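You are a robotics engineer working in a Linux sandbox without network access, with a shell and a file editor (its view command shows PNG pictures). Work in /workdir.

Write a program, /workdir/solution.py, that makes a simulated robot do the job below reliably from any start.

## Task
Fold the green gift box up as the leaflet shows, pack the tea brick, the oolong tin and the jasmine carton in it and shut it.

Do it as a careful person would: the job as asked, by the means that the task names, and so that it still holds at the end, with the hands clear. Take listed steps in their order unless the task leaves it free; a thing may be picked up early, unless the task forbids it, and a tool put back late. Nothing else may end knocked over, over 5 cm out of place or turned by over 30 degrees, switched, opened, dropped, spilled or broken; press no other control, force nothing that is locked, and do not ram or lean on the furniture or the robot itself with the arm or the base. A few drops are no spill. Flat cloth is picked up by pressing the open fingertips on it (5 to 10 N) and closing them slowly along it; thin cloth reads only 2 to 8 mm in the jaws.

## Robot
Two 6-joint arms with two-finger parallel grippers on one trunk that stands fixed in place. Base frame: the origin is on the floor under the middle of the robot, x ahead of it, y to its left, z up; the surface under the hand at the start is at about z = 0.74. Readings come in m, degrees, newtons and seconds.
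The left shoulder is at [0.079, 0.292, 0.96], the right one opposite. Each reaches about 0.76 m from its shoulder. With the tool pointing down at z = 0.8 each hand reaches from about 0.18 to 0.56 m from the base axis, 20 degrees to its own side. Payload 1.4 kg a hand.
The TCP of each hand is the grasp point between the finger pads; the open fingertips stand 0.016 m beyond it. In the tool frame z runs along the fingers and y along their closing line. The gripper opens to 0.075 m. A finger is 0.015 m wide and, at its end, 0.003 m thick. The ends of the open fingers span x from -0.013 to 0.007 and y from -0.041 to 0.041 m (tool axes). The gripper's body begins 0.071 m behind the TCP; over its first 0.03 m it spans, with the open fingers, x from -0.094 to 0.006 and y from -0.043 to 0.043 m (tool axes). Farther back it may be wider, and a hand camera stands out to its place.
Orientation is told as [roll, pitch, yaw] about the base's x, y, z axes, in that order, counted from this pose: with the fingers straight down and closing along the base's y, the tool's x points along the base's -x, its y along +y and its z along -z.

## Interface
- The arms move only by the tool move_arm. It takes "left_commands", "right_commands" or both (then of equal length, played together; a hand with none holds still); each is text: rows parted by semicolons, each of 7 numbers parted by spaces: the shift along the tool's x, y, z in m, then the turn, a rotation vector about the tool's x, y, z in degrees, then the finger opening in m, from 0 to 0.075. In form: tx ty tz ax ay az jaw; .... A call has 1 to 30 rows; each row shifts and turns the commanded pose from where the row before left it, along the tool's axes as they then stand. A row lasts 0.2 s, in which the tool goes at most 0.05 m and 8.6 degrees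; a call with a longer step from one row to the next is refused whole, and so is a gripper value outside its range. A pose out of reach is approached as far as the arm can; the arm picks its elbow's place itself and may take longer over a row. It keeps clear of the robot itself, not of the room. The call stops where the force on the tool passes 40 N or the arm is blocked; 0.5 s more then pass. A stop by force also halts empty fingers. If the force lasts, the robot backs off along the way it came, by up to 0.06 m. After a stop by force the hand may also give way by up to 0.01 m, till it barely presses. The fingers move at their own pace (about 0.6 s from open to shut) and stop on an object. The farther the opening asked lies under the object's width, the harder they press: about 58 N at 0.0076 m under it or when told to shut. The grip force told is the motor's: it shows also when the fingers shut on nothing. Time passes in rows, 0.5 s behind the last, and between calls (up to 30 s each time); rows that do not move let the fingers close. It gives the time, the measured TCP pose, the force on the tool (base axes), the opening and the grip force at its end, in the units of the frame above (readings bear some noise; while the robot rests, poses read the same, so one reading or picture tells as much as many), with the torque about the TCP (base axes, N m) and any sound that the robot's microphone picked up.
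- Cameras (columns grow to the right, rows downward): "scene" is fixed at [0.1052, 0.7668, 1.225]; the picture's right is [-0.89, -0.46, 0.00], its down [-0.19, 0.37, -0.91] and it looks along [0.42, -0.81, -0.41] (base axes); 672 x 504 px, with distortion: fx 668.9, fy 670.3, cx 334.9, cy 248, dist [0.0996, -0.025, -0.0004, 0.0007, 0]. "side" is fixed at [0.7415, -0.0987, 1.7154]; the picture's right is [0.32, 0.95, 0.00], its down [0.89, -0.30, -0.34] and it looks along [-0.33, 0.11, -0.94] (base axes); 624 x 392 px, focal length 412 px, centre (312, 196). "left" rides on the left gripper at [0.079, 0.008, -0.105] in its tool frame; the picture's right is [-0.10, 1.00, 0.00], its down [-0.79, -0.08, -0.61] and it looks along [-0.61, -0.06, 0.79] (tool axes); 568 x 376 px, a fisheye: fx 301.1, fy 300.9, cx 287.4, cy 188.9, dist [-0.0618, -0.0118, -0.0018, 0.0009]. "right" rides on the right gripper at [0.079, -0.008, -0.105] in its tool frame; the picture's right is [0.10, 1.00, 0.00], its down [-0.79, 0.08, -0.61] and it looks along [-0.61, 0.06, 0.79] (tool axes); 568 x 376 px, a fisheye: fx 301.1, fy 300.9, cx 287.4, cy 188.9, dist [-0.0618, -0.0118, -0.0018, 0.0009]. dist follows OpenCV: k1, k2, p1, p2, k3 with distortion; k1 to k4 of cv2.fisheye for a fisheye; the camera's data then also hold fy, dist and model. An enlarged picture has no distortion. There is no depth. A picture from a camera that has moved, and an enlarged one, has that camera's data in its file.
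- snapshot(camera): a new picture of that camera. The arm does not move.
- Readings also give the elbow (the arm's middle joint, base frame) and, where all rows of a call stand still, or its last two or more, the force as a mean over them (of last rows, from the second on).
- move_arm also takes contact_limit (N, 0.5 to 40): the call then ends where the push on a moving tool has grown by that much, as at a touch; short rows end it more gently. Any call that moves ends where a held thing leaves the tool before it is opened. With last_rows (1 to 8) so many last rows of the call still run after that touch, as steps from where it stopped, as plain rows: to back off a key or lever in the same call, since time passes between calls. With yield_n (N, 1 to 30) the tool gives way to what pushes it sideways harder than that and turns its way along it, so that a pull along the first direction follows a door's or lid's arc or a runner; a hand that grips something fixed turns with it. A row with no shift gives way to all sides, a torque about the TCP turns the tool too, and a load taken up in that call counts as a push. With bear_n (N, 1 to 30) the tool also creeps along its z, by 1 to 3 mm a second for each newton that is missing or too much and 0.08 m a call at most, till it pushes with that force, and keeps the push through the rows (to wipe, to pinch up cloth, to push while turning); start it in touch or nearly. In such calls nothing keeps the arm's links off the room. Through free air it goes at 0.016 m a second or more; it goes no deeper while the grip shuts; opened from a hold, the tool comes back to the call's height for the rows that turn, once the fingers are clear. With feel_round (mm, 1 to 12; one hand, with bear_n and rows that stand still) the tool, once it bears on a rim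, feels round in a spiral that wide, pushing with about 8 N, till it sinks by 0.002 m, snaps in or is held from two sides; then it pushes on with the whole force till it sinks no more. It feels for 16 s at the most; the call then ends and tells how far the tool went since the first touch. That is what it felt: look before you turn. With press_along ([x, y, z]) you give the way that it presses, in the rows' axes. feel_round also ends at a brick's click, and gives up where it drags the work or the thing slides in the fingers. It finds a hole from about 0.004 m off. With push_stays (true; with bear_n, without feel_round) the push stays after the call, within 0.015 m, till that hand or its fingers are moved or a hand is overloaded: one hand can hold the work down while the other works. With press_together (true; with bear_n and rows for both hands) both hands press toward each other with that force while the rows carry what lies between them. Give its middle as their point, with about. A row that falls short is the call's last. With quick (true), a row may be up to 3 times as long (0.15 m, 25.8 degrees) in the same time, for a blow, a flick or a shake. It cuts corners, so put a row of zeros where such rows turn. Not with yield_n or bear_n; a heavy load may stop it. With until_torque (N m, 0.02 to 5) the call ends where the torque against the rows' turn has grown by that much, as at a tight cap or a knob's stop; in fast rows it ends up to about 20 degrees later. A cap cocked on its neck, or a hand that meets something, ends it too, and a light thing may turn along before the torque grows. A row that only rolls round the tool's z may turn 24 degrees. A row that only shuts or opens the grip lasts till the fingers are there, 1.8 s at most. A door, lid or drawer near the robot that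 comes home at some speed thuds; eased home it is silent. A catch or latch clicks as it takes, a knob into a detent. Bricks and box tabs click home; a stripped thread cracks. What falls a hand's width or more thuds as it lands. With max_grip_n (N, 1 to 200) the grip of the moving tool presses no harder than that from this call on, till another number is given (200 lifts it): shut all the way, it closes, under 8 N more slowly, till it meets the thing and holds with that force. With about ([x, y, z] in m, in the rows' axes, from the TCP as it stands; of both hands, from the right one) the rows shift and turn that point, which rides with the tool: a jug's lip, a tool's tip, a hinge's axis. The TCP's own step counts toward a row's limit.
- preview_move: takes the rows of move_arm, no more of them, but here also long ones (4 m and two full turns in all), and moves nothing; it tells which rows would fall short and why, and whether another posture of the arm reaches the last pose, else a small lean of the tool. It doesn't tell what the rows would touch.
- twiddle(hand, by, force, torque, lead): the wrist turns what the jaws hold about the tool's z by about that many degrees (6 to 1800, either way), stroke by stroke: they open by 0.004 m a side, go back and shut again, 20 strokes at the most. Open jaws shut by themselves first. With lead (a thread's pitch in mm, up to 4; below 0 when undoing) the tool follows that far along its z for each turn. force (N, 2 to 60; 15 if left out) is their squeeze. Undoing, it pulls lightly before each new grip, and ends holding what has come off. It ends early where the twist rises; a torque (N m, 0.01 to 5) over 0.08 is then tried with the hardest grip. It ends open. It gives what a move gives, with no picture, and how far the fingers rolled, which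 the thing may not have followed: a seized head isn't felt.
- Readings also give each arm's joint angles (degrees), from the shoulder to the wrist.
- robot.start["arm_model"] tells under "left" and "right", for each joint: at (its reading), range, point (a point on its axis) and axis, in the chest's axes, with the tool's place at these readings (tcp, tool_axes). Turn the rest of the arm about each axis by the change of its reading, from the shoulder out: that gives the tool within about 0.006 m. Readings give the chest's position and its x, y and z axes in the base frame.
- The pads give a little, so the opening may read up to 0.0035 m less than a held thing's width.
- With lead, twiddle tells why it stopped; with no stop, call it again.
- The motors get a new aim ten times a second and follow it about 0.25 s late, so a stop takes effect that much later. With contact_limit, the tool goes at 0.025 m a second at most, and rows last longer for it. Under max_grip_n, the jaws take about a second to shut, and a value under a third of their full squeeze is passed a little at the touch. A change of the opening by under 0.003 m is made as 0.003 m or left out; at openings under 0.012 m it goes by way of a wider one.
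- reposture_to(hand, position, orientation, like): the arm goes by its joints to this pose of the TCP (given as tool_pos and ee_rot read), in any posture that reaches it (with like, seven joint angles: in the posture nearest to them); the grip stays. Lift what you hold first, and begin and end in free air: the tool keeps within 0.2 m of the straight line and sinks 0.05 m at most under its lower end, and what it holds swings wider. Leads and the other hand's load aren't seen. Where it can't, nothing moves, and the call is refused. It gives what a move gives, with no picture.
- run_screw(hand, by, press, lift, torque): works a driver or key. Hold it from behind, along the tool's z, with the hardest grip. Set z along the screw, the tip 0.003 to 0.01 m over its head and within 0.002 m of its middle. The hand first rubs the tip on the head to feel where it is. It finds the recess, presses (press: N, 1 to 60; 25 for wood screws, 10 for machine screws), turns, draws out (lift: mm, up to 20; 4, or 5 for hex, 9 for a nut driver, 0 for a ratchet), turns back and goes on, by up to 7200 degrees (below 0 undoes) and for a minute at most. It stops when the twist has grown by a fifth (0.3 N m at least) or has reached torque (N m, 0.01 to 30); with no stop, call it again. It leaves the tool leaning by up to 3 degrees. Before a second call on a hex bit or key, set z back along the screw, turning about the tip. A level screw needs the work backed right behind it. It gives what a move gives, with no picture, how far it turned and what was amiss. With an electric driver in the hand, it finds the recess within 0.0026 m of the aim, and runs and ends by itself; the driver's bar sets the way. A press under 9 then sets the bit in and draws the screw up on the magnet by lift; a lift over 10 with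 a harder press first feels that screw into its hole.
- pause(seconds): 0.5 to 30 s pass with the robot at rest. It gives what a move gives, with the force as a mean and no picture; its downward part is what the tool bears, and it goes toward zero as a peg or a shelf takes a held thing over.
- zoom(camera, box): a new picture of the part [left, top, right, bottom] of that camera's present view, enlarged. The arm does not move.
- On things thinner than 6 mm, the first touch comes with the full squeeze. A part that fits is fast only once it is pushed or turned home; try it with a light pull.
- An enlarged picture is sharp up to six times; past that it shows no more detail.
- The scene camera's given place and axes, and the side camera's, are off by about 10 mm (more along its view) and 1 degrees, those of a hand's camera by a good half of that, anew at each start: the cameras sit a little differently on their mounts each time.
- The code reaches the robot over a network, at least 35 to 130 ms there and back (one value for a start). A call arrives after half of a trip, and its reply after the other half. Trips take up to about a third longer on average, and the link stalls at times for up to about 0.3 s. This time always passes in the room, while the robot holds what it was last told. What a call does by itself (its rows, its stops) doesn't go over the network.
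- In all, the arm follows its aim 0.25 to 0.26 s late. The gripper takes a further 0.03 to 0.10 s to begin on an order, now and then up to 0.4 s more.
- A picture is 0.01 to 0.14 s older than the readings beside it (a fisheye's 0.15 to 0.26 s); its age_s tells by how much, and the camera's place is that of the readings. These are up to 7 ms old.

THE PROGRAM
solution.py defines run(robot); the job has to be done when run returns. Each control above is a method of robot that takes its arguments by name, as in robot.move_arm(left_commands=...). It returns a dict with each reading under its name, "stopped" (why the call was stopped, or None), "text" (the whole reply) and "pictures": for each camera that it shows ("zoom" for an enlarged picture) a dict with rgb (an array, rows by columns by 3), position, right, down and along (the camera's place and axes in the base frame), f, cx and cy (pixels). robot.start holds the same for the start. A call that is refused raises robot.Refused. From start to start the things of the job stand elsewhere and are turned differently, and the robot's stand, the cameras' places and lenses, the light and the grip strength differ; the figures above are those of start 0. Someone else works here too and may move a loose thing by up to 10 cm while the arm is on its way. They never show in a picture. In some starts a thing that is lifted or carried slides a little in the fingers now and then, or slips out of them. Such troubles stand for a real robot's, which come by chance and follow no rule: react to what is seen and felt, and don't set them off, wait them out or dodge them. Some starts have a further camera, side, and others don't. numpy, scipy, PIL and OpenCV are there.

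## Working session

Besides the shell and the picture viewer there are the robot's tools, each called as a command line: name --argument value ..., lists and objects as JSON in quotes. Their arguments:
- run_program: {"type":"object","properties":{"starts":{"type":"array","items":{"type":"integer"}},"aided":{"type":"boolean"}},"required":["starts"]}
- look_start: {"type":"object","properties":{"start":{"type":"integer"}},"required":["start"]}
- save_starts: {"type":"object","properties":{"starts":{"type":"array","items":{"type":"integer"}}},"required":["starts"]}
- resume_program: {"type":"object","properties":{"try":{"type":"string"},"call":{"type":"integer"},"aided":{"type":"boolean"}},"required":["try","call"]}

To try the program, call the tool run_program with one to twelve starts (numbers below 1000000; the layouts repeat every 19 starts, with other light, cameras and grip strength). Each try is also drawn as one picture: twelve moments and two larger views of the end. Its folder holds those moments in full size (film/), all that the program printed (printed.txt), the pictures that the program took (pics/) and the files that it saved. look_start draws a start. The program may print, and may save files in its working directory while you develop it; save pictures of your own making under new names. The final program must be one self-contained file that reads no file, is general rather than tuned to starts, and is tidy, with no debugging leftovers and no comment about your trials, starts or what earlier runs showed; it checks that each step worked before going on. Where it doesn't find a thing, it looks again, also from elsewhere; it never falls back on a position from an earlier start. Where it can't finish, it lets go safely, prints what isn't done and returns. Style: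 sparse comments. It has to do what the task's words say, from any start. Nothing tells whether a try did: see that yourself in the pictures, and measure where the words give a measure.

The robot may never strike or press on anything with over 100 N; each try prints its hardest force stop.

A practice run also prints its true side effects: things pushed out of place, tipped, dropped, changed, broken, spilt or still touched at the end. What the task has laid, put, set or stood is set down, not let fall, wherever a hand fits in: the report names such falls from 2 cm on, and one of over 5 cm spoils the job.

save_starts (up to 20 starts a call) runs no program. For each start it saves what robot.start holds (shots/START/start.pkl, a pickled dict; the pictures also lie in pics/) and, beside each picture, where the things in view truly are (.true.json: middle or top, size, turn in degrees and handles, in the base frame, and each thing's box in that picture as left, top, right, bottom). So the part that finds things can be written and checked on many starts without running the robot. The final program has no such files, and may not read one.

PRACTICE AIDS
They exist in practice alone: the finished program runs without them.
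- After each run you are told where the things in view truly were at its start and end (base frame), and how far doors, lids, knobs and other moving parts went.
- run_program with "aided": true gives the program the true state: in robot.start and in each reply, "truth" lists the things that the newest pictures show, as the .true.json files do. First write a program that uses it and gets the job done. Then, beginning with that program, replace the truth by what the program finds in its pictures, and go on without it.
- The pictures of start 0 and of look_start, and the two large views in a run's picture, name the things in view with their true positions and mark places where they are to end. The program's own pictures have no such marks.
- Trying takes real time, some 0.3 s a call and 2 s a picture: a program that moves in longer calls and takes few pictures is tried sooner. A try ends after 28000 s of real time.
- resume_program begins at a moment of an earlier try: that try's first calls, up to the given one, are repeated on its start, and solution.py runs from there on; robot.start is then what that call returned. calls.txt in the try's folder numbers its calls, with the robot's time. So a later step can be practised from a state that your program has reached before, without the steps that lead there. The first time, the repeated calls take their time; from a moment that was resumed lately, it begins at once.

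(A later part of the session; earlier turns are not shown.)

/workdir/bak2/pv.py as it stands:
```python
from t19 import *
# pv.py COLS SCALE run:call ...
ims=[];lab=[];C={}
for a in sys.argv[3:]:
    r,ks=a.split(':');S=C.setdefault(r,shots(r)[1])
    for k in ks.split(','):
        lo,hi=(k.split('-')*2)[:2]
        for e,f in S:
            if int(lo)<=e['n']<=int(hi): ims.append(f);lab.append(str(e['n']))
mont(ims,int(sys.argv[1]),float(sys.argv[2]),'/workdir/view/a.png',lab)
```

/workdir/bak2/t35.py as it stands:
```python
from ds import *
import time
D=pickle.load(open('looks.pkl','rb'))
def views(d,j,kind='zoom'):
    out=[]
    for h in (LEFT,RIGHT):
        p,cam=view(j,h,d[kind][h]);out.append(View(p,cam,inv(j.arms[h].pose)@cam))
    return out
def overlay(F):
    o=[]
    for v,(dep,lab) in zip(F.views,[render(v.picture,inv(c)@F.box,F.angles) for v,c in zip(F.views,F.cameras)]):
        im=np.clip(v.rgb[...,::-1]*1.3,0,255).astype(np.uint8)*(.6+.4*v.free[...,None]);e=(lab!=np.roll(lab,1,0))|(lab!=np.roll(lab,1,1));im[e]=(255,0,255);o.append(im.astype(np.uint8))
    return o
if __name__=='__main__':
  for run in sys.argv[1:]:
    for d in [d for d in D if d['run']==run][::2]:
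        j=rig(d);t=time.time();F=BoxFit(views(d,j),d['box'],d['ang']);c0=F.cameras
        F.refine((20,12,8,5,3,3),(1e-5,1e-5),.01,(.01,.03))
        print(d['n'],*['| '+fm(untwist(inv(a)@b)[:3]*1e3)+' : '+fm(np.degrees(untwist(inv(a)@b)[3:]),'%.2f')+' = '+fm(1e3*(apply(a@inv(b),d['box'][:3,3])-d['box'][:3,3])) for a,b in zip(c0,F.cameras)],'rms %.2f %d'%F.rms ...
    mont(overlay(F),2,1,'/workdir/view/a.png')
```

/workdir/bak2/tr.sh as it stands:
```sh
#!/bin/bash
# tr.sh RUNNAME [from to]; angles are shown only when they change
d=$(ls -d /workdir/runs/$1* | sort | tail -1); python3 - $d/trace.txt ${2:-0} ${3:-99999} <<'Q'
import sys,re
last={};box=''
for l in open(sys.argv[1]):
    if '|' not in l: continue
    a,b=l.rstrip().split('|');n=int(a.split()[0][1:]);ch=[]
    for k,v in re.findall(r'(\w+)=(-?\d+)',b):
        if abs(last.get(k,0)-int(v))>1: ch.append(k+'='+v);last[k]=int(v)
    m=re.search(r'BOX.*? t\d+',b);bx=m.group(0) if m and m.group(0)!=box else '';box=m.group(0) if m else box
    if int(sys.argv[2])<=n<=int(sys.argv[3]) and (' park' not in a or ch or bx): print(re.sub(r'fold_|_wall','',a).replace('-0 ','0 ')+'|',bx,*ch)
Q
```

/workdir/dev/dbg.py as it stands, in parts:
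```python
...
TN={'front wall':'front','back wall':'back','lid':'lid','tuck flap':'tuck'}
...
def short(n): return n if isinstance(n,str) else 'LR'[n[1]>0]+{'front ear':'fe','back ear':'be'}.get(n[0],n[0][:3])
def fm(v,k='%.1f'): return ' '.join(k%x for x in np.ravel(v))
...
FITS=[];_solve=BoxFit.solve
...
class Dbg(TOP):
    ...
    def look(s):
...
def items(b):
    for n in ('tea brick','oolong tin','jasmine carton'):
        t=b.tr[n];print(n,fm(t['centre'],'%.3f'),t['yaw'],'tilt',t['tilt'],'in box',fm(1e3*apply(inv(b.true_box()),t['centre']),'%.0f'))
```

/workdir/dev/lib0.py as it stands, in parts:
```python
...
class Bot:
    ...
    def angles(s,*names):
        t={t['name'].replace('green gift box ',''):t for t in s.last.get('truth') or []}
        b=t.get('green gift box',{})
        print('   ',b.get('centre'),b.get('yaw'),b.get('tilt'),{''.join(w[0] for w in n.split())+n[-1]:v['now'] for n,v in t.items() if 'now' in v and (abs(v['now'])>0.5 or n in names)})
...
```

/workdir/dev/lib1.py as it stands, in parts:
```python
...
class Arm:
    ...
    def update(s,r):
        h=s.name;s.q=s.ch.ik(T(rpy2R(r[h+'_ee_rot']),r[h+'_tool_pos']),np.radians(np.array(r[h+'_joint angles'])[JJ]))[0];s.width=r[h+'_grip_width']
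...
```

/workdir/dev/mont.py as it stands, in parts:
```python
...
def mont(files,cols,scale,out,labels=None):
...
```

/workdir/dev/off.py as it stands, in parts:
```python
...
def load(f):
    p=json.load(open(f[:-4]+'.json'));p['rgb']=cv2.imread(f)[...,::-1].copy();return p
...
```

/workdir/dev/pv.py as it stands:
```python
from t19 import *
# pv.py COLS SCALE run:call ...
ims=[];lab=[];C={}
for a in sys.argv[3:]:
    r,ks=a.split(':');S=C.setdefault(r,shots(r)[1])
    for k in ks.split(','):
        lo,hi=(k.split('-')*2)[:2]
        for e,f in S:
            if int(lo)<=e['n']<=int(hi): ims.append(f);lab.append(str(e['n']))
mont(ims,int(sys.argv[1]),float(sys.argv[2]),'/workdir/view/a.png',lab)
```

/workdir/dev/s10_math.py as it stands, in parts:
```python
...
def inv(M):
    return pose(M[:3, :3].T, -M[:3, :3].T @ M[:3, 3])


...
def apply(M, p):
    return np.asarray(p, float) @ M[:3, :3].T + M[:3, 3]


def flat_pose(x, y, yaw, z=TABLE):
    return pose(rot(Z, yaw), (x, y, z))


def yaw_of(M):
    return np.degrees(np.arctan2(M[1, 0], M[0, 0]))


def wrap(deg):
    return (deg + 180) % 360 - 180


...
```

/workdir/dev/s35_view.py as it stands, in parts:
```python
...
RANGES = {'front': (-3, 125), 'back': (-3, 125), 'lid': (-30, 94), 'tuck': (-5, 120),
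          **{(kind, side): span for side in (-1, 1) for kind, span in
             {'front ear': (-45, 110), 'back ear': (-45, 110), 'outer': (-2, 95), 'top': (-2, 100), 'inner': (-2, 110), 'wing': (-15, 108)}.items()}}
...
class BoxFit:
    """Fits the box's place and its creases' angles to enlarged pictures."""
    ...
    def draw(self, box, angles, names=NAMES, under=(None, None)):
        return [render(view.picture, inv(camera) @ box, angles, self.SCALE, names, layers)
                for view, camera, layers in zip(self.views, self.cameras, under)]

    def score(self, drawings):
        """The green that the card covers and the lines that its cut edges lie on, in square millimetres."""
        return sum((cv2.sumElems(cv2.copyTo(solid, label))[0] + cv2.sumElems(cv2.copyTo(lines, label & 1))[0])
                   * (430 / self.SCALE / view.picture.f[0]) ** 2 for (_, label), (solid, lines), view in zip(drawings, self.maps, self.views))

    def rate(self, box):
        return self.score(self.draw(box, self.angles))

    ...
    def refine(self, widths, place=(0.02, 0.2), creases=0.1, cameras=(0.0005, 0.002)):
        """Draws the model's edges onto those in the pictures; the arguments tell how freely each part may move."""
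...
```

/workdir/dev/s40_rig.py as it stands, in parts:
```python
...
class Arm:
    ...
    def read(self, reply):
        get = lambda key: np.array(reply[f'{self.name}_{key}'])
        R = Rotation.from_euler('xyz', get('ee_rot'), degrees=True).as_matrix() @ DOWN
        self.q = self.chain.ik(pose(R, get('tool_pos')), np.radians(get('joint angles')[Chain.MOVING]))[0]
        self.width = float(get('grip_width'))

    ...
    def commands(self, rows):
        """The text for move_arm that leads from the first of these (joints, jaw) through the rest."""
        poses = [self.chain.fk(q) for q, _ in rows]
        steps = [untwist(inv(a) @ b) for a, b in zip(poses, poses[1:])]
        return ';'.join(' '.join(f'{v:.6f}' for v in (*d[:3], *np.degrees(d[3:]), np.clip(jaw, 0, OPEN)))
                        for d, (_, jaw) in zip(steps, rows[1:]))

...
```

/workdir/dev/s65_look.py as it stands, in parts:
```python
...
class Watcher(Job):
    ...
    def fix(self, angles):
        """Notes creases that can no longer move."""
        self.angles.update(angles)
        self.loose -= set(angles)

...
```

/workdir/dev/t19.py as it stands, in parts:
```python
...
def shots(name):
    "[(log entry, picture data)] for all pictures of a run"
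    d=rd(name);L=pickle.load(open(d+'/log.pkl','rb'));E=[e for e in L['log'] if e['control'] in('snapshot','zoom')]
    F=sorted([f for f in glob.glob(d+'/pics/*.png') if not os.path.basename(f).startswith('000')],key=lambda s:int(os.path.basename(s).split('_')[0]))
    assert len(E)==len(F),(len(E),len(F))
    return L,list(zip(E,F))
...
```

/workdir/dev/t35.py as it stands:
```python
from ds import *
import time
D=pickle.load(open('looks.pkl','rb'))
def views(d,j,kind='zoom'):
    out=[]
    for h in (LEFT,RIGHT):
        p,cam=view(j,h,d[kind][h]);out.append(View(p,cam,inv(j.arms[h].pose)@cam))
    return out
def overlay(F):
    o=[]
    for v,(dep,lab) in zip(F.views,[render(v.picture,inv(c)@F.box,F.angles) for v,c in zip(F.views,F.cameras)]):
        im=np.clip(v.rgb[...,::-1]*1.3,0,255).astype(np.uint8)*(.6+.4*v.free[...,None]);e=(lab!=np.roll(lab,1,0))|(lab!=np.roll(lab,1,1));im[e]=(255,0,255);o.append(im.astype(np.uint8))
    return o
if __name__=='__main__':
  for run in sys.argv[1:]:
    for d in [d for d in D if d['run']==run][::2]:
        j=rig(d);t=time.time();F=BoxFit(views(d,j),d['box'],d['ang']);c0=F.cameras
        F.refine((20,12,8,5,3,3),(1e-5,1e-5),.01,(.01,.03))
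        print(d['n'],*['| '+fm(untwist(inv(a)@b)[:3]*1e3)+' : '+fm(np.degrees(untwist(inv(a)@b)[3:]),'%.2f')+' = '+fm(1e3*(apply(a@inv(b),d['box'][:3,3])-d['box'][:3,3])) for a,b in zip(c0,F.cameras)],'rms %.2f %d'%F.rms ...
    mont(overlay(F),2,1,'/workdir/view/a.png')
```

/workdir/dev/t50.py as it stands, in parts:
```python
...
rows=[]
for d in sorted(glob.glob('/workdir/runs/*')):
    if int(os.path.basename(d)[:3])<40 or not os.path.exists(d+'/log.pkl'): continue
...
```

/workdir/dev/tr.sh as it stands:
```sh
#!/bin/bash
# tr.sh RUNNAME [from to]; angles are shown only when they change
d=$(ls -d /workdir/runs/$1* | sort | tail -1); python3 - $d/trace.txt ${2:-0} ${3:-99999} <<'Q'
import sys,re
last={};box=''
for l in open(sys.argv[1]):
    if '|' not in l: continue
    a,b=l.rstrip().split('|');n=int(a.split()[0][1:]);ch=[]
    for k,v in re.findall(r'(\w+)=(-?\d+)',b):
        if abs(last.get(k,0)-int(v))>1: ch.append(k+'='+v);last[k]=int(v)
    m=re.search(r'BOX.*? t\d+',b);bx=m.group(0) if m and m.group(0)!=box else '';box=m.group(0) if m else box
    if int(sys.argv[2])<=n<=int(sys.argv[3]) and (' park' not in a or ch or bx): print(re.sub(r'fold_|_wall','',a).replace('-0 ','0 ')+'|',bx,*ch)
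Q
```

View /workdir/view/a.png

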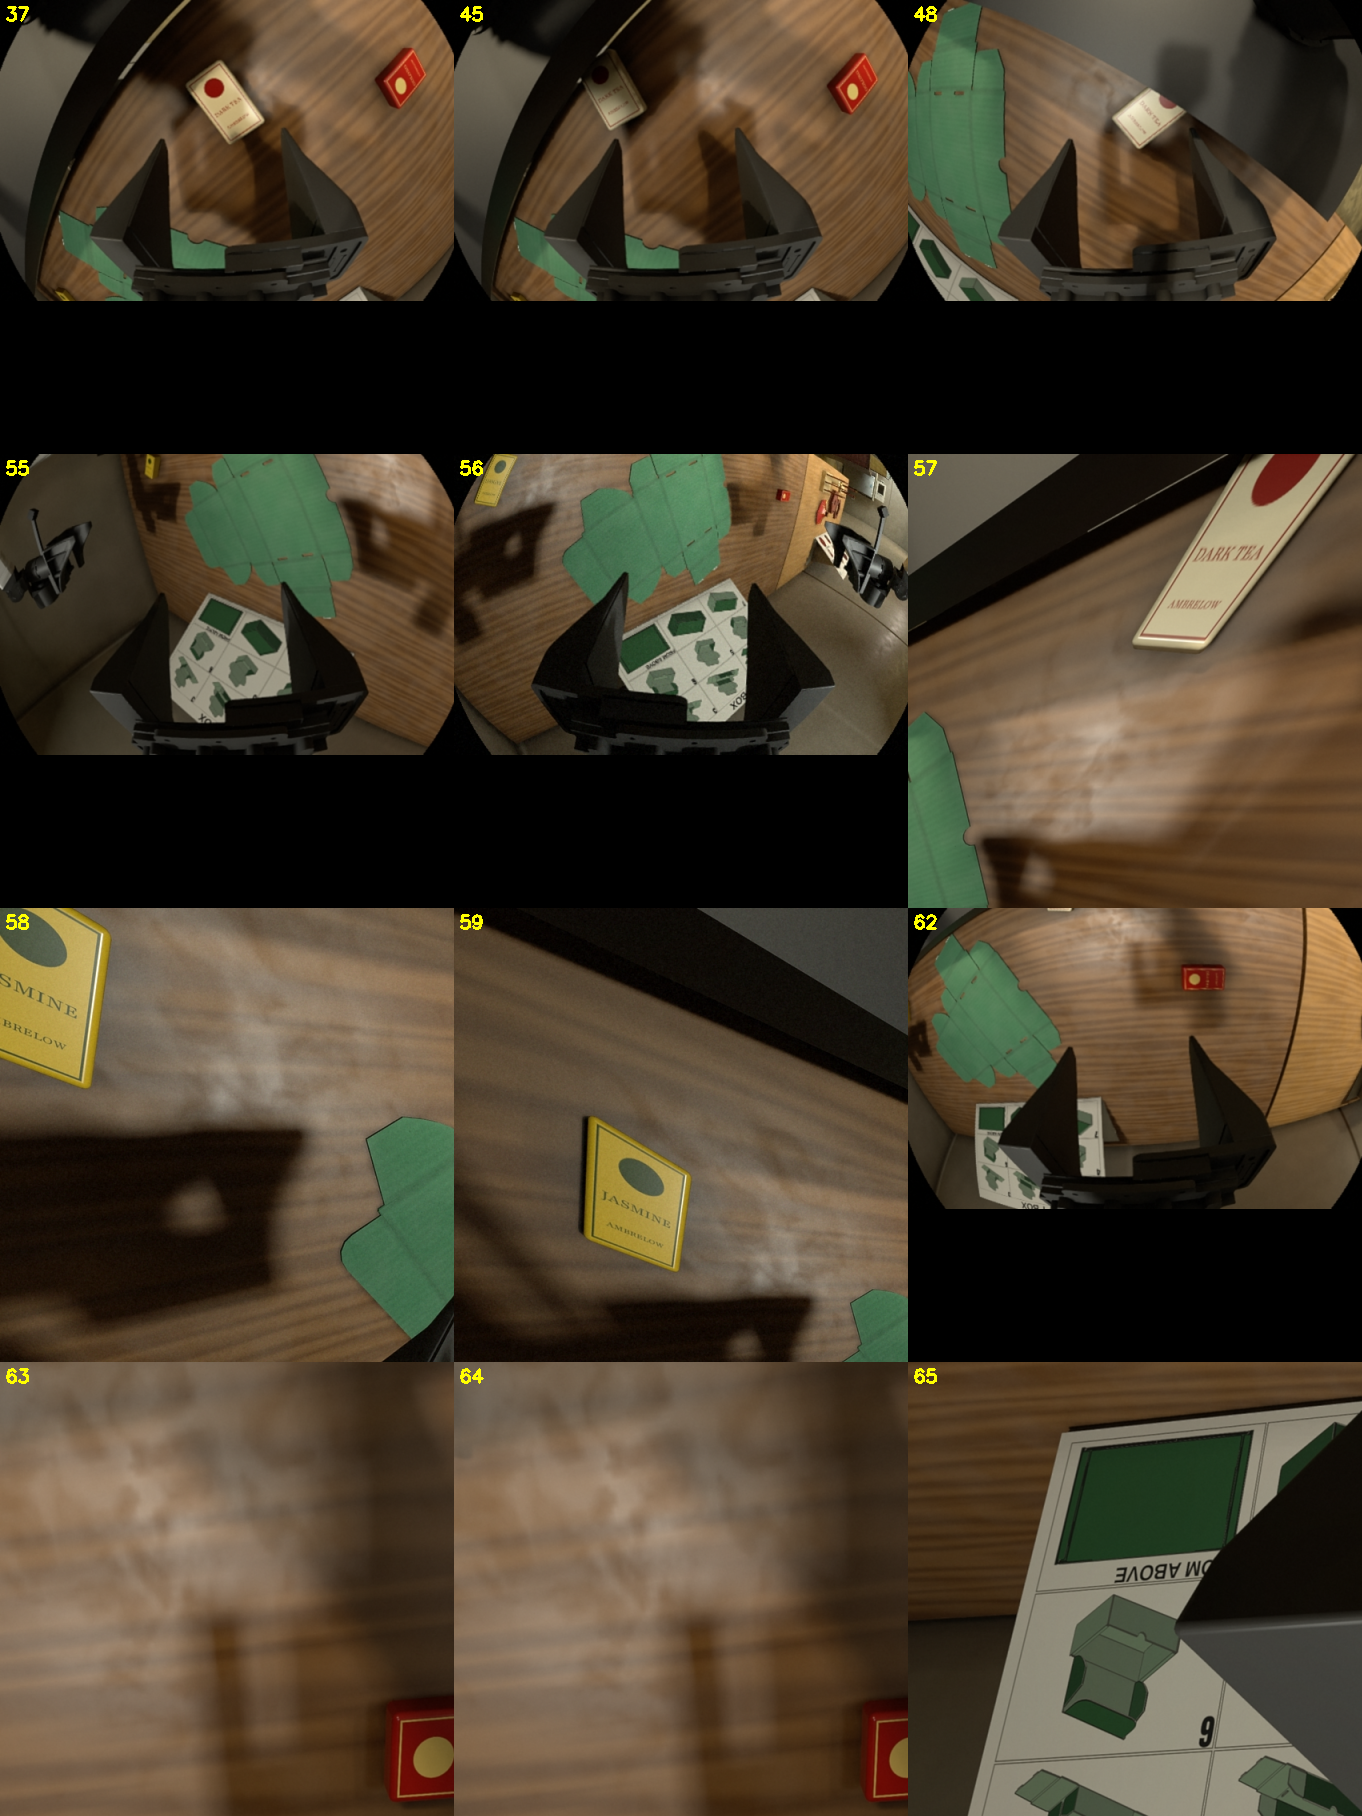

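```bash
cd /workdir/dev; ./tr.sh 079_start50 586 640; echo; ./tr.sh 079_start43 18 30; echo;  ./tr.sh 079_start56 60 92; echo; ./tr.sh 079_start39 579 604;  python3 pv.py 4 0.55 079_start50:608-610,616-626
```

```text
#587 pin:1629 l -87 -39 115 f 2 0 -2 g0 | 
#588 pin:1630 l -87 -40 71 f 2 0 -2 g0 | 
#589 pin:1631 l -87 -41 68 f 3 0 -2 g0 | 
#590 pin:1632 l -87 -41 67 f 2 0 -2 g0 | 
#591 pin:1633 l -94 -41 57 f 2 0 -17 g0 | 
#592 bend_tuck:1645 r 18 47 237 f 0 0 0 g45 | 
#593 bend_tuck:1646 r 16 53 191 f 0 0 -1 g45 | 
#594 bend_tuck:1647 r 17 54 188 f -1 0 0 g45 | 
#595 bend_tuck:1648 r 17 54 188 f 0 0 0 g2 | 
#596 bend_tuck:1649 r 22 46 176 f 1 -1 1 g2 | BOX 2 23 1 y1 t0 lid=6 tuck=56
#597 follow:1614 r 22 65 172 f 1 0 0 g2 | BOX 2 45 -0 y1 t0 tuck=66
#598 follow:1614 r 27 82 171 f 0 3 -3 g2 | BOX 7 62 -0 y-0 t0 tuck=68
#599 follow:1614 r 27 98 170 f -1 4 -4 g2 | BOX 7 63 4 y-0 t4 lid=3 tuck=77
#601 bend_tuck:1652 r 27 58 177 f 1 -3 1 g2 | BOX 9 44 1 y-1 t0 lid=7 tuck=50
#602 bend_tuck:1653 r 25 9 203 f 1 -2 2 g35 | BOX 9 43 -0 y-1 t0 tuck=45
#603 shut:1848 l -201 -41 121 f 0 0 0 g0 | 
#611 turn_box:1304 r 43 -56 102 f 0 0 1 g35 | BOX -44 10 -0 y2 t0 back=91
#612 turn_box:1305 r 40 -53 58 f 0 1 -7 g35 |  Rinn=95 Rtop=85
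#613 turn_box:1306 r 41 -53 57 f 0 1 -10 g35 |  Rinn=89 Rtop=91
#614 turn_box:1307 r 38 -41 58 f 0 -1 -10 g0 | BOX -43 12 -0 y2 t0 Rinn=87
#615 turn_box:1312 r 42 -49 44 f 0 -1 -4 g35 | BOX -40 6 -0 y2 t0
#616 turn_box:1313 r 43 -53 129 f -1 -1 2 g35 | BOX -37 5 -0 y2 t0
#627 turn_box:1304 r 39 -55 104 f 0 0 0 g35 | 
#628 turn_box:1305 r 40 -54 46 f 0 0 -1 g35 | 
#629 turn_box:1306 r 39 -53 45 f 0 0 -1 g35 | 
#630 turn_box:1307 r 39 -53 45 f 0 0 -1 g3 | BOX -1 2 -0 y0 t0
#631 turn_box:1310 r 60 -101 45 f 0 -1 0 g3 | BOX 21 -43 1 y-2 t0
#632 turn_box:1312 r 39 -49 45 f 0 -1 0 g36 | BOX -1 10 -0 y0 t0
#633 turn_box:1313 r 44 -54 128 f -1 0 3 g36 | 
#640 pin:1629 l -87 -39 116 f 2 0 -2 g0 | 

#20 tour:1033 r 154 -9 93 f 0 1 -1 g75 | BOX 9 -18 -0 y-2 t0
#23 tour:1033 r 110 -33 81 f 0 1 0 g75 | BOX 9 -19 -0 y-3 t0
#26 park:951 r 198 -209 245 f 0 0 0 g75 STOP | BOX 11 -21 -0 y-3 t0

#61 approach:1485 l -248 159 78 f 0 1 0 g75 | 
#64 approach:1485 l -258 162 83 f 0 -2 0 g75 | 
#67 carry:1509 l -219 188 5 f 0 0 0 g72 STOP | 
#68 withdraw:960 l -218 189 6 f 0 0 0 g72 | 
#69 withdraw:960 r 333 -67 80 f 0 0 0 g75 | 
#70 withdraw:963 l -251 177 100 f 1 0 -3 g72 | 
#71 withdraw:963 r 335 -84 159 f 0 0 2 g75 | 
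#72 approach:1485 l -260 166 68 f -2 -3 3 g75 | 
#73 approach:1485 l -259 174 85 f 0 0 0 g75 STOP | 
#76 approach:1485 l -264 144 57 f -1 1 4 g75 | 
#77 approach:1485 l -263 162 98 f 0 -1 -2 g75 | 
#80 approach:1485 l -260 169 90 f 0 -1 -1 g75 | 
#83 approach:1485 l -257 178 96 f 0 -1 -2 g75 | 
#86 carry:1509 l -212 206 31 f 0 -1 -3 g72 | 
#87 carry:1510 l -213 202 18 f 0 -1 -2 g72 | 
#88 carry:1511 l -212 202 19 f 0 0 -2 g39 | 
#89 bring:1527 l -526 -131 43 f 1 -13 16 g39 | 
#90 bring:1528 l -532 -119 17 f 1 -9 4 g39 | 
#91 release:1500 l -530 -122 15 f 0 -9 7 g66 | 
#92 release:1501 l -525 -132 94 f 0 -11 11 g66 | 

#580 pin:1629 l -87 -37 116 f 3 0 -2 g0 | BOX 0 -0 -0 y1 t0
#581 pin:1630 l -87 -37 71 f 2 0 -2 g0 | 
#582 pin:1631 l -87 -41 67 f 2 0 -1 g0 | 
#583 pin:1632 l -87 -41 67 f 1 0 -1 g0 | 
#584 pin:1633 l -93 -39 57 f 2 0 -17 g0 | 
#585 bend_tuck:1645 r 18 45 236 f 0 0 0 g45 | 
#586 bend_tuck:1646 r 14 51 189 f 0 0 0 g45 | 
#587 bend_tuck:1647 r 18 54 187 f 0 0 1 g45 | 
#588 bend_tuck:1648 r 18 54 187 f 0 0 1 g2 | 
#589 bend_tuck:1649 r 19 43 177 f 0 2 -1 g2 | BOX -1 2 -0 y2 t0 tuck=64
#590 follow:1614 r 19 63 172 f 0 2 -1 g2 | BOX 1 10 6 y3 t6 tuck=80
#591 follow:1614 r 24 81 170 f 0 4 -2 g2 | BOX 5 21 9 y2 t9 tuck=84
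#592 follow:1614 r 24 97 165 f 0 3 -3 g2 | BOX 6 22 14 y2 t15 back=88 tuck=91
#593 follow:1614 r 25 113 158 f 1 1 -4 g2 | BOX 6 24 20 y2 t21 tuck=98
#595 bend_tuck:1652 r 23 57 179 f 1 -2 1 g2 | BOX 6 18 1 y1 t0 tuck=61
#596 bend_tuck:1653 r 23 8 199 f 2 -4 2 g35 | BOX 6 18 -0 y1 t0 tuck=57
#597 shut:1848 l -202 -41 120 f 0 0 1 g0 | 
```

View /workdir/view/a.png

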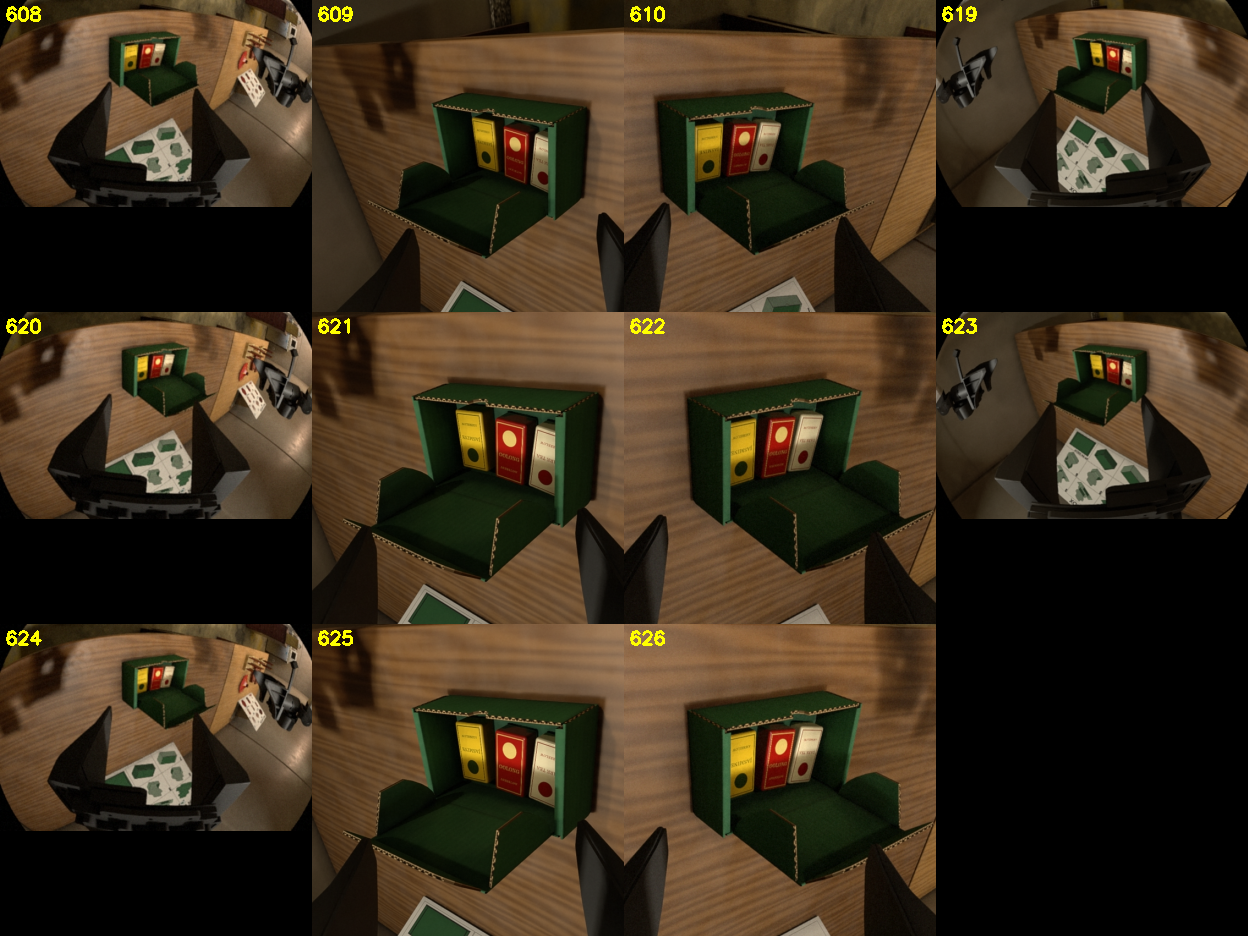

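```bash
cd /workdir/dev; python3 - <<'P'
import glob,re,os
for d in sorted(glob.glob('/workdir/runs/07[4-9]*')):
    if not os.path.exists(d+'/trace.txt'): continue
    L=open(d+'/trace.txt').read().split('\n');o=[]
    for i,l in enumerate(L[:-1]):
        if ' pin_wall:' in l and ' pin_wall:' not in L[i+1]:
            w=l.split();kind=L[i+1].split()[1][:4];mx=[0,0]
            for m in L[i+1:]:
                if ' shut:' in m or 'withdraw' in m: break
                b=re.search(r'BOX (\S+) (\S+) (\S+) y(\S+) t(\d+)',m)
                if b: mx=[max(mx[0],abs(int(b[1])),abs(int(b[2]))),max(mx[1],int(b[5]))]
            o.append(f'{kind} {w[3]}/{w[5]} m{mx[0]}t{mx[1]}')
    if o: print(os.path.basename(d)[2:].replace('start',''),' | '.join(o[:4]))
P
ls t*.py; cat t19.py; grep -l "BoxFit" t*.py | tail -5
```

```text
4_0 bend -88/59 m4t0 | lead -89/59 m18t0
4_10 bend -92/58 m2t0 | lead -90/58 m0t0 | lead -91/58 m11t0
4_16 bend -88/62 m3t0 | lead -88/63 m8t0
4_7 bend -93/58 m2t0 | lead -92/59 m27t0
5_16 lead -97/58 m4t0
6_0 bend -99/55 m4t0 | lead -99/56 m0t0
6_13 bend -99/55 m4t0 | lead -97/56 m2t0
6_4 bend -98/54 m3t0 | lead -99/54 m0t0
6_8 bend -139/17 m67t6 | bend -103/52 m52t6 | bend -103/52 m39t11 | bend -131/17 m40t13
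7_20 with -134/15 m0t0 | with -98/54 m0t0 | bend -91/57 m2t0 | with -135/15 m0t0
7_25 bend -93/58 m2t0 | lead -94/57 m2t0
8_24 bend -89/59 m2t0 | lead -89/58 m1t0
8_28 bend -91/58 m2t0 | lead -95/55 m3t0
8_30 bend -92/58 m1t0 | lead -92/58 m1t0 | lead -90/58 m4t0
8_31 bend -92/57 m1t0 | lead -92/58 m0t0
8_33 with -129/16 m0t0 | bend -89/58 m2t0 | lead -94/57 m6t0
8_36 bend -91/58 m3t0 | lead -90/58 m0t0 | lead -91/58 m0t0
8_37 with -131/17 m0t0 | bend -90/58 m2t0 | with -130/17 m0t0 | lead -90/58 m1t0
9_38 bend -93/58 m3t0 | lead -93/58 m2t0
9_39 bend -93/57 m24t21 | lead -94/56 m1t0
9_40 bend -93/57 m2t0 | lead -92/57 m0t0
9_43 bend -93/57 m2t0 | lead -92/58 m2t0
9_50 bend -94/57 m63t4 | lead -94/56 m2t0 | lead -95/55 m17t1 | with -136/6 m0t0
9_56 bend -96/55 m5t0 | lead -96/55 m3t0
t1.py
t10.py
t11.py
t12.py
t13.py
t14.py
t15.py
t16.py
t17.py
t18.py
t19.py
t2.py
t20.py
t21.py
t22.py
t23.py
t3.py
t30.py
t31.py
t32.py
t33.py
t34.py
t35.py
t36.py
t37.py
t38.py
t4.py
t40.py
t41.py
t42.py
t43.py
t44.py
t45.py
t5.py
t50.py
t51.py
t52.py
t6.py
t7.py
t8.py
t9.py
from off import *
def rd(name): return glob.glob('/workdir/runs/'+name+'*')[0]
def shots(name):
    "[(log entry, picture data)] for all pictures of a run"
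    d=rd(name);L=pickle.load(open(d+'/log.pkl','rb'));E=[e for e in L['log'] if e['control'] in('snapshot','zoom')]
    F=sorted([f for f in glob.glob(d+'/pics/*.png') if not os.path.basename(f).startswith('000')],key=lambda s:int(os.path.basename(s).split('_')[0]))
    assert len(E)==len(F),(len(E),len(F))
    return L,list(zip(E,F))
class Rb:
    def __init__(s,L): s.start={**L['log'][0]['reply'],'arm_model':L['model'],'chest position':[0,0,.96]}
if __name__=='__main__':
  L,S=shots('071_start0');j=Job(Rb(L));t=L['log'][5]['extra']['tr']['green gift box'];j.calibration.moved(flat_pose(*t['centre'][:2],t['yaw']))
  V={}
  for e,f in S:
    h=e['args']['camera']
    if h in ARMS and e['n']<22:
        a=j.arms[h];a.q=e['arms'][h]['q'];p=Picture(load(f));fin=L['log'][20]['arms'][h]
        cam=inv(j.box)@a.chain.fk(a.q+fin['offset'])@inv(a.chain.fk(a.q))@p.pose@twist(fin['mount']);c,info,n=fit_flat(p,cam);c,info,n=fit_flat(p,c,(8,5,3,3))
        V[e['n']]=h,a.q,p,c,info;d=untwist(inv(cam)@c);print(e['n'],h,n,'d',fm(d[:3]*1e3),fm(np.degrees(d[3:]),'%.2f'),'sd',fm(np.sqrt(np.diag(np.linalg.inv(info)))*1e3))
t35.py
t36.py
t37.py
t38.py
```

```bash
cd /workdir/dev; head -c 2500 t38.py; echo; ls -la *.pkl 2>/dev/null; sed -n 1,30p t37.py | cut -c1-250
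```

```text
from t37 import *
run,n=sys.argv[1],int(sys.argv[2]);O=pickle.load(open('fits.pkl','rb'));R=[o for o in O if o['run']==run];i=[o['n'] for o in R].index(n)
d=[d for d in D if d['run']==run and d['n']==n][0];S=sight(run);prev=R[i-1]['ang'] if i else dict.fromkeys(NAMES,0.)
j=rig(d);wide=cviews(d,j,'snap',S);close=cviews(d,j,'zoom',S);a={**prev,**({} if BLIND else d['expect'] or {})}
def st(tag,B,A): print(tag,fm(apply(inv(d['box']),B[:3,3])[:2]*1e3),'%.1f'%wrap(yaw_of(B)-yaw_of(d['box'])),*['%s %.0f/%.0f'%(short(n),A[n],d['ang'][n]) for n in NAMES if abs(A[n]-d['ang'][n])>3])
st('prior',j.box,a);B=search_pose(wide,j.box,a);st('search',B,a)
r0=BoxFit.refine;s0=BoxFit.scan
def r(s,*a,**k): r0(s,*a,**k);st('refine %s %.2f'%(a[0],s.agreement),s.box,s.angles)
def sc(s,n):
    b=s.angles[n];s0(s,n)
    if s.angles[n]!=b: print(' scan',n,'%.0f -> %.0f'%(b,s.angles[n]))
BoxFit.refine=r;BoxFit.scan=sc
F=BoxFit(close,j.box,a).solve([n for n in NAMES if n in (d['expect'] or {}) and not BLIND],B);print('merit',F.rate(F.box))
T=BoxFit(close,d['box'],d['ang']);r0(T,(6,3,3));print('truth merit',T.rate(T.box),T.agreement)
ims=overlay(F) if 'lines' in sys.argv else [np.clip(v.rgb[...,::-1]*1.3,0,255).astype(np.uint8) for v in F.views];ALL=[];fe=find_edges
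def find_edges(rgb,uv,n,w): ALL.append(uv);return fe(rgb,uv,n,w)
import off;off.find_edges=find_edges
x=np.zeros(len(NAMES)+14)
k,nn,ofs,c=F.match_edges(x,3);uv=F.edge_pixels(x,k)
for im,u,o,al in zip(ims,uv,ofs,ALL):
    for p in al: cv2.circle(im,tuple(p.astype(int)),1,(0,255,255),-1)
    for p,e in zip(u,o): cv2.circle(im,tuple(p.astype(int)),1,(0,255,0) if abs(e)<1.5 else (0,0,255) if e>0 else (255,0,0),-1)
mont(ims,2,1.3,'/workdir/view/a.png')

-rw-r--r-- 1 agent agent  286148 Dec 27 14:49 cal_6.pkl
-rw-r--r-- 1 agent agent  144041 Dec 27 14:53 cal_7.pkl
-rw-r--r-- 1 agent agent  239506 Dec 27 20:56 fits.pkl
-rw-r--r-- 1 agent agent 3801217 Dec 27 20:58 frames.pkl
-rw-r--r-- 1 agent agent  128434 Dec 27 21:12 io.pkl
-rw-r--r-- 1 agent agent  599981 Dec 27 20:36 looks.pkl
from t35 import *
import multiprocessing as mp
cv2.setNumThreads(1)
def sight(run):
    d=[d for d in D if d['run']==run][0];j=rig(d);F=BoxFit(views(d,j),d['box'],{});F.angles=dict.fromkeys(NAMES,0.);c0=F.cameras
    F.refine((20,12,8,5,3,3),(1e-5,1e-5),.01,(.01,.03));return [inv(a)@b for a,b in zip(c0,F.cameras)]
def cviews(d,j,kind,S):
    out=[]
    for h,s in zip((LEFT,RIGHT),S):
        p,cam=view(j,h,d[kind][h]);out.append(View(p,cam@s,inv(j.arms[h].pose)@cam))
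    return out
def look(d,prev,S,blind=False):
    j=rig(d);wide=cviews(d,j,'snap',S);close=cviews(d,j,'zoom',S);before=prev;exp={} if blind else d['expect'] or {}
    hoped={**before,**exp};starts=[hoped,before,{n:(before[n]+hoped[n])/2 for n in NAMES}] if exp else [before];fits=[]
    for a in starts:
        fits.append(BoxFit(close,j.box,a).solve([n for n in NAMES if n in exp],search_pose(wide,j.box,a)))
        if fits[-1].agreement>0.8: break
    return max(fits,key=lambda f:f.rate(f.box)),len(fits)
def work(run):
    R=[d for d in D if d['run']==run];S=sight(run);prev=dict.fromkeys(NAMES,0.);out=[]
    for d in R:
        t=time.process_time();F,k=look(d,prev,S,BLIND);e=apply(inv(d['box']),F.box[:3,3])*1e3;prev=F.angles
        out.append(dict(run=run,n=d['n'],e=(e[0],e[1],wrap(yaw_of(F.box)-yaw_of(d['box']))),ang=F.angles,true=d['ang'],agree=F.agreement,k=k,t=time.process_time()-t,box=F.box))
    return out
def report(O,lim=4):
    for o in O:
        bad={n:(o['ang'][n],o['true'][n]) for n in NAMES if abs(o['ang'][n]-o['true'][n])>(12 if n[0] in('top','inner') else 7 if n[0] in ('front ear','back ear') else lim)}
        if bad or max(map(abs,o['e'][:2]))>2.5 or abs(o['e'][2])>1.2 or o['agree']<.8: print(o['run'][:3]+o['run'][9:],o['n'],fm(o['e']),'ag %.2f k%d %.0fs'%(o['agree'],o['k'],o['t']),*['%s %.0f/%.0f'%(short(n),*v) for n,v in bad.items()])
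    E=np.array([o['e'] for o in O]);print('n',len(O),'mean',E.mean(0),'sd',E.std(0),'time %.1f'%np.mean([o['t'] for o in O]),'agree',np.percentile([o['agree'] for o in O],[0,5,25,50,90]))
    print(*['%s %.1f~%.1f'%(short(n),np.median(x),1.48*np.median(np.abs(x-np.median(x)))) for n in NAMES[1:] for x in [np.array([o['ang'][n]-o['true'][n] for o in O if abs(o['true'][n])>3])] if len(x)])
```

```bash
cd /workdir/dev; cat > rep.py <<'P'
# replay of logged looks
from t19 import *
import multiprocessing as mp,time,copy
cv2.setNumThreads(1)
def looks(run):
    L,S=shots(run);F={e['n']:f for e,f in S};E={e['n']:e for e in L['log']};out=[];fix=None
    for e in L['log']:
        if 'looked' not in e: continue
        n=e['n'];first=n-3
        # go back to the first pass of this look
        while True:
            m=first-1
            while m in E and E[m]['control'] in('move_arm','pause') and 'looked' not in E[m] and m>first-6: m-=1
            if m in E and E[m]['control']=='zoom' and 'looked' not in E[m] and E[m-3]['control']=='snapshot' and E[m-2]['control']=='snapshot' and E[m]['extra']['angles']==E[n]['extra']['angles'] and E[m]['extra']['hoped']==E[n]['extra']['hoped'] and np.allclose(E[m]['box'],E[n]['box']) and out: first=m-3
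            else: break
        x=E[first+3]['extra'];tr=x['tr'];b=tr['green gift box'];T=flat_pose(*b['centre'][:2],b['yaw'])
        if fix is None: fix=e['looked']['box'][:3,3]-T[:3,3],wrap(yaw_of(e['looked']['box'])-b['yaw'])
        T=flat_pose(*(T[:2,3]+fix[0][:2]),b['yaw']+fix[1],E[first]['box'][2,3])
        out.append(dict(run=run,n=n,model=L['model'],reply=L['log'][0]['reply'],arms=E[first]['arms'],box=E[first]['box'],x={k:v for k,v in x.items() if k!='tr'},files=[F[first+i] for i in range(4)],T=T,A={TN[k]:t['now'] for k,t in tr.items() if k in TN},got=e['looked']))
    return out
class Done(Exception): pass
def replay(d):
    j=Watcher(type('R',(),dict(start={**d['reply'],'arm_model':d['model'],'chest position':[0,0,.96]})))
    j.box=d['box'];j.__dict__.update(copy.deepcopy(d['x']))
    for h,a in j.arms.items(): a.__dict__.update(d['arms'][h])
    k=[0]
    def call(control,**a):
        f=d['files'][k[0]%4];k[0]+=1;return dict(pictures={'zoom' if control=='zoom' else a['camera']:load(f)})
    j.call=call;j.park=lambda *a,**k:None;FITS.clear();j.look();j.passes=k[0]//4;j.ag=[f.agreement for f in FITS if f.box is j.box][0];return j
def work(d):
    t=time.process_time()
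    try: j=replay(d)
    except GiveUp: return dict(run=d['run'],n=d['n'],e=(99,99,99),ang={},true={},agree=0,k=3,t=0)
    e=apply(inv(d['T']),j.box[:3,3])*1e3
    return dict(run=d['run'],n=d['n'],e=(e[0],e[1],wrap(yaw_of(j.box)-yaw_of(d['T']))),ang=j.angles,true=d['A'],agree=j.ag,k=j.passes,t=time.process_time()-t,loose=j.loose)
def report(O,lim=4,agmin=0):
    nb=0
    for o in O:
        bad={n:(o['ang'][n],o['true'][n]) for n in o['true'] if n in o['loose'] and abs(o['ang'][n]-o['true'][n])>(12 if n[0] in('top','inner') else 8 if n[0] in ('front ear','back ear') else lim)}
        if bad or max(map(abs,o['e'][:2]))>4 or abs(o['e'][2])>2.5 or o['k']>1 or o['agree']<agmin: nb+=1;print(o['run'][1:3]+o['run'][9:],o['n'],fm(o['e'],'%.0f'),'ag%.2f k%d'%(o['agree'],o['k']),*['%s %.0f/%.0f'%(short(n),*v) for n,v in bad.items()],end=' | ')
    print('\nn',len(O),'bad',nb,'time %.1f'%np.mean([o['t'] for o in O]),'agree',np.percentile([o['agree'] for o in O],[0,5,25,50,90]))
def dataset():
    D=pickle.load(open('rep.pkl','rb')) if os.path.exists('rep.pkl') else {}
    for d in sorted(glob.glob('/workdir/runs/*')):
        r=os.path.basename(d)
        if int(r[:3])>=77 and r not in D and os.path.exists(d+'/log.pkl'):
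            try: D[r]=looks(r)
            except Exception as e: print(r,'skip',repr(e));D[r]=[]
    pickle.dump(D,open('rep.pkl','wb'));return [d for r in D.values() for d in r]
def off_(d): return max([abs(d['got']['angles'][n]-v) for n,v in d['A'].items() if n in d['x']['loose'] and n[0] not in('top','inner')])
if __name__=='__main__':
    D=dataset();print(len(D));sel=eval(sys.argv[1]);D=[d for i,d in enumerate(D) if sel(d,i)]
    with mp.Pool(2) as p: O=p.map(work,D,1)
    report(O)
P
time python3 rep.py "lambda d,i: off_(d)>7 or d['A'].get('tuck',0)>30"
```

```text
368
7725 372 1 -1 -0 ag0.88 k1 Lfe -2/-11 | 7824 254 0 -2 1 ag0.93 k1 Lfe 18/0 | 7824 270 0 -2 0 ag0.94 k1 Lfe 19/0 | 7824 286 -0 -1 -0 ag0.94 k1 Lfe 17/0 | 7824 302 -0 -0 1 ag0.92 k1 Lfe 18/0 | 7828 346 1 0 0 ag0.89 k1 Lfe -2/-11 | 7830 227 0 -1 0 ag0.81 k1 tuck -0/19 | 7938 377 0 0 -0 ag0.87 k1 Lfe -5/-13 | 7940 268 0 -1 0 ag0.92 k1 Rfe 9/0 | 7950 610 0 0 -1 ag0.72 k1 tuck 120/45 | 7950 626 1 -0 -0 ag0.69 k2 tuck 120/45 | 7950 639 1 0 -0 ag0.72 k1 tuck 120/44 | 7950 677 1 2 -0 ag0.73 k2 tuck 120/-22 | 7950 711 0 2 -0 ag0.69 k1 tuck 119/-22 | 7950 749 0 1 -0 ag0.67 k2 tuck 120/-24 | 7950 782 2 2 -0 ag0.64 k3 tuck 120/-24 | 7950 820 1 2 -0 ag0.66 k3 tuck 120/-24 | 7950 858 2 1 -0 ag0.63 k3 tuck 120/-24 | 
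n 51 bad 18 time 4.2 agree [0.6282 0.6663 0.7349 0.8101 0.9153]
real	2m0.436s
user	3m37.652s
sys	0m3.296s
```

```bash
cd /workdir/dev; cat > t61.py <<'P'
from rep import *
D=dataset();RANGES['tuck']=(-40,120);ims=[]
for run,n in (('079_start50',610),('079_start50',639),('079_start50',677),('078_start30',227),('079_start38',620)):
    d=[d for d in D if d['run']==run and d['n']==n][0];j=replay(d);F=[f for f in FITS if f.box is j.box][0]
    T=BoxFit(F.views,j.box,{**j.angles,**d['A']},F.loose);T.refine((6,3,3),creases=.02)
    print(run,n,'got',j.angles['tuck'],j.angles['lid'],'true',d['A']['tuck'],d['A']['lid'],'ag %.2f true-ag %.2f'%(F.agreement,T.agreement),'rate %.0f true %.0f'%(F.rate(F.box),T.rate(T.box)))
    for G in (F,T):
        r=np.array([G.score(G.draw(G.box,{**G.angles,'tuck':a})) for a in range(-30,121,6)]);print(fm((r-r.max())/10,'%.0f'))
    for v,(_,lab),m in zip(T.views,T.draw(T.box,T.angles),T.maps):
        if len(ims)<6 and v is T.views[0]:
            im=np.clip(v.rgb[...,::-1]*1.5,0,255).astype(np.uint8);ims+=[im,cv2.resize(np.dstack([np.clip(m[0]+m[1],0,1)*255,(lab&1)*160,(m[0]+1)*60]).astype(np.uint8),im.shape[1::-1])]
mont(ims,2,1.0,'/workdir/view/a.png')
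P
python3 t61.py
```

```text
079_start50 610 got 120.0 4.530924660111462 true 44.7 1.4 ag 0.72 true-ag 0.74 rate 37691 true 37483
-961 -951 -925 -896 -855 -807 -745 -667 -580 -473 -354 -219 -64 -118 -160 -175 -188 -198 -186 -183 -154 -132 -99 -71 -41 0
-945 -930 -909 -878 -840 -788 -729 -654 -566 -466 -350 -213 -67 -78 -142 -169 -180 -180 -180 -171 -152 -128 -99 -74 -38 0
079_start50 639 got 120.0 -3.708291578482476 true 44.4 -0.8 ag 0.72 true-ag 0.81 rate 46474 true 45797
-1217 -1218 -1194 -1163 -1121 -1062 -989 -897 -796 -672 -520 -343 -151 -21 -125 -154 -181 -193 -204 -197 -166 -143 -108 -74 -34 0
-1211 -1208 -1185 -1151 -1104 -1049 -970 -883 -771 -645 -491 -308 -114 -47 -140 -164 -187 -183 -192 -178 -162 -136 -102 -73 -40 0
079_start50 677 got 120.0 47.70810738964569 true -22.5 48.9 ag 0.69 true-ag 0.46 rate 27372 true 26437
-178 -46 -180 -254 -312 -372 -435 -502 -536 -517 -561 -606 -589 -571 -528 -473 -426 -375 -322 -264 -180 -135 -90 -56 -20 0
-182 -58 -174 -258 -319 -374 -435 -495 -531 -516 -543 -585 -579 -556 -512 -459 -411 -358 -310 -241 -169 -127 -87 -47 -18 0
078_start30 227 got -0.3477919260858022 3.1874085192033137 true 19.1 1.1 ag 0.82 true-ag 0.85 rate 158500 true 159858
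-786 -565 -352 -126 0 -173 -194 -159 -60 -250 -276 -321 -378 -436 -518 -611 -698 -779 -826 -909 -988 -1042 -1019 -987 -975 -979
-831 -600 -392 -169 0 -118 -180 -122 -15 -201 -239 -281 -352 -404 -469 -577 -655 -743 -780 -872 -938 -951 -976 -964 -941 -931
079_start38 620 got 64.51567324512862 -10.928991363460518 true 65.3 -12.1 ag 0.83 true-ag 0.84 rate 44525 true 45182
-1191 -1203 -1213 -1218 -1214 -1194 -1161 -1106 -1041 -960 -862 -744 -611 -450 -276 -154 0 -246 -288 -304 -294 -282 -262 -234 -204 -147
-1186 -1197 -1209 -1212 -1206 -1187 -1152 -1096 -1028 -943 -847 -729 -589 -428 -248 -129 0 -236 -279 -290 -291 -272 -248 -223 -195 -144
```

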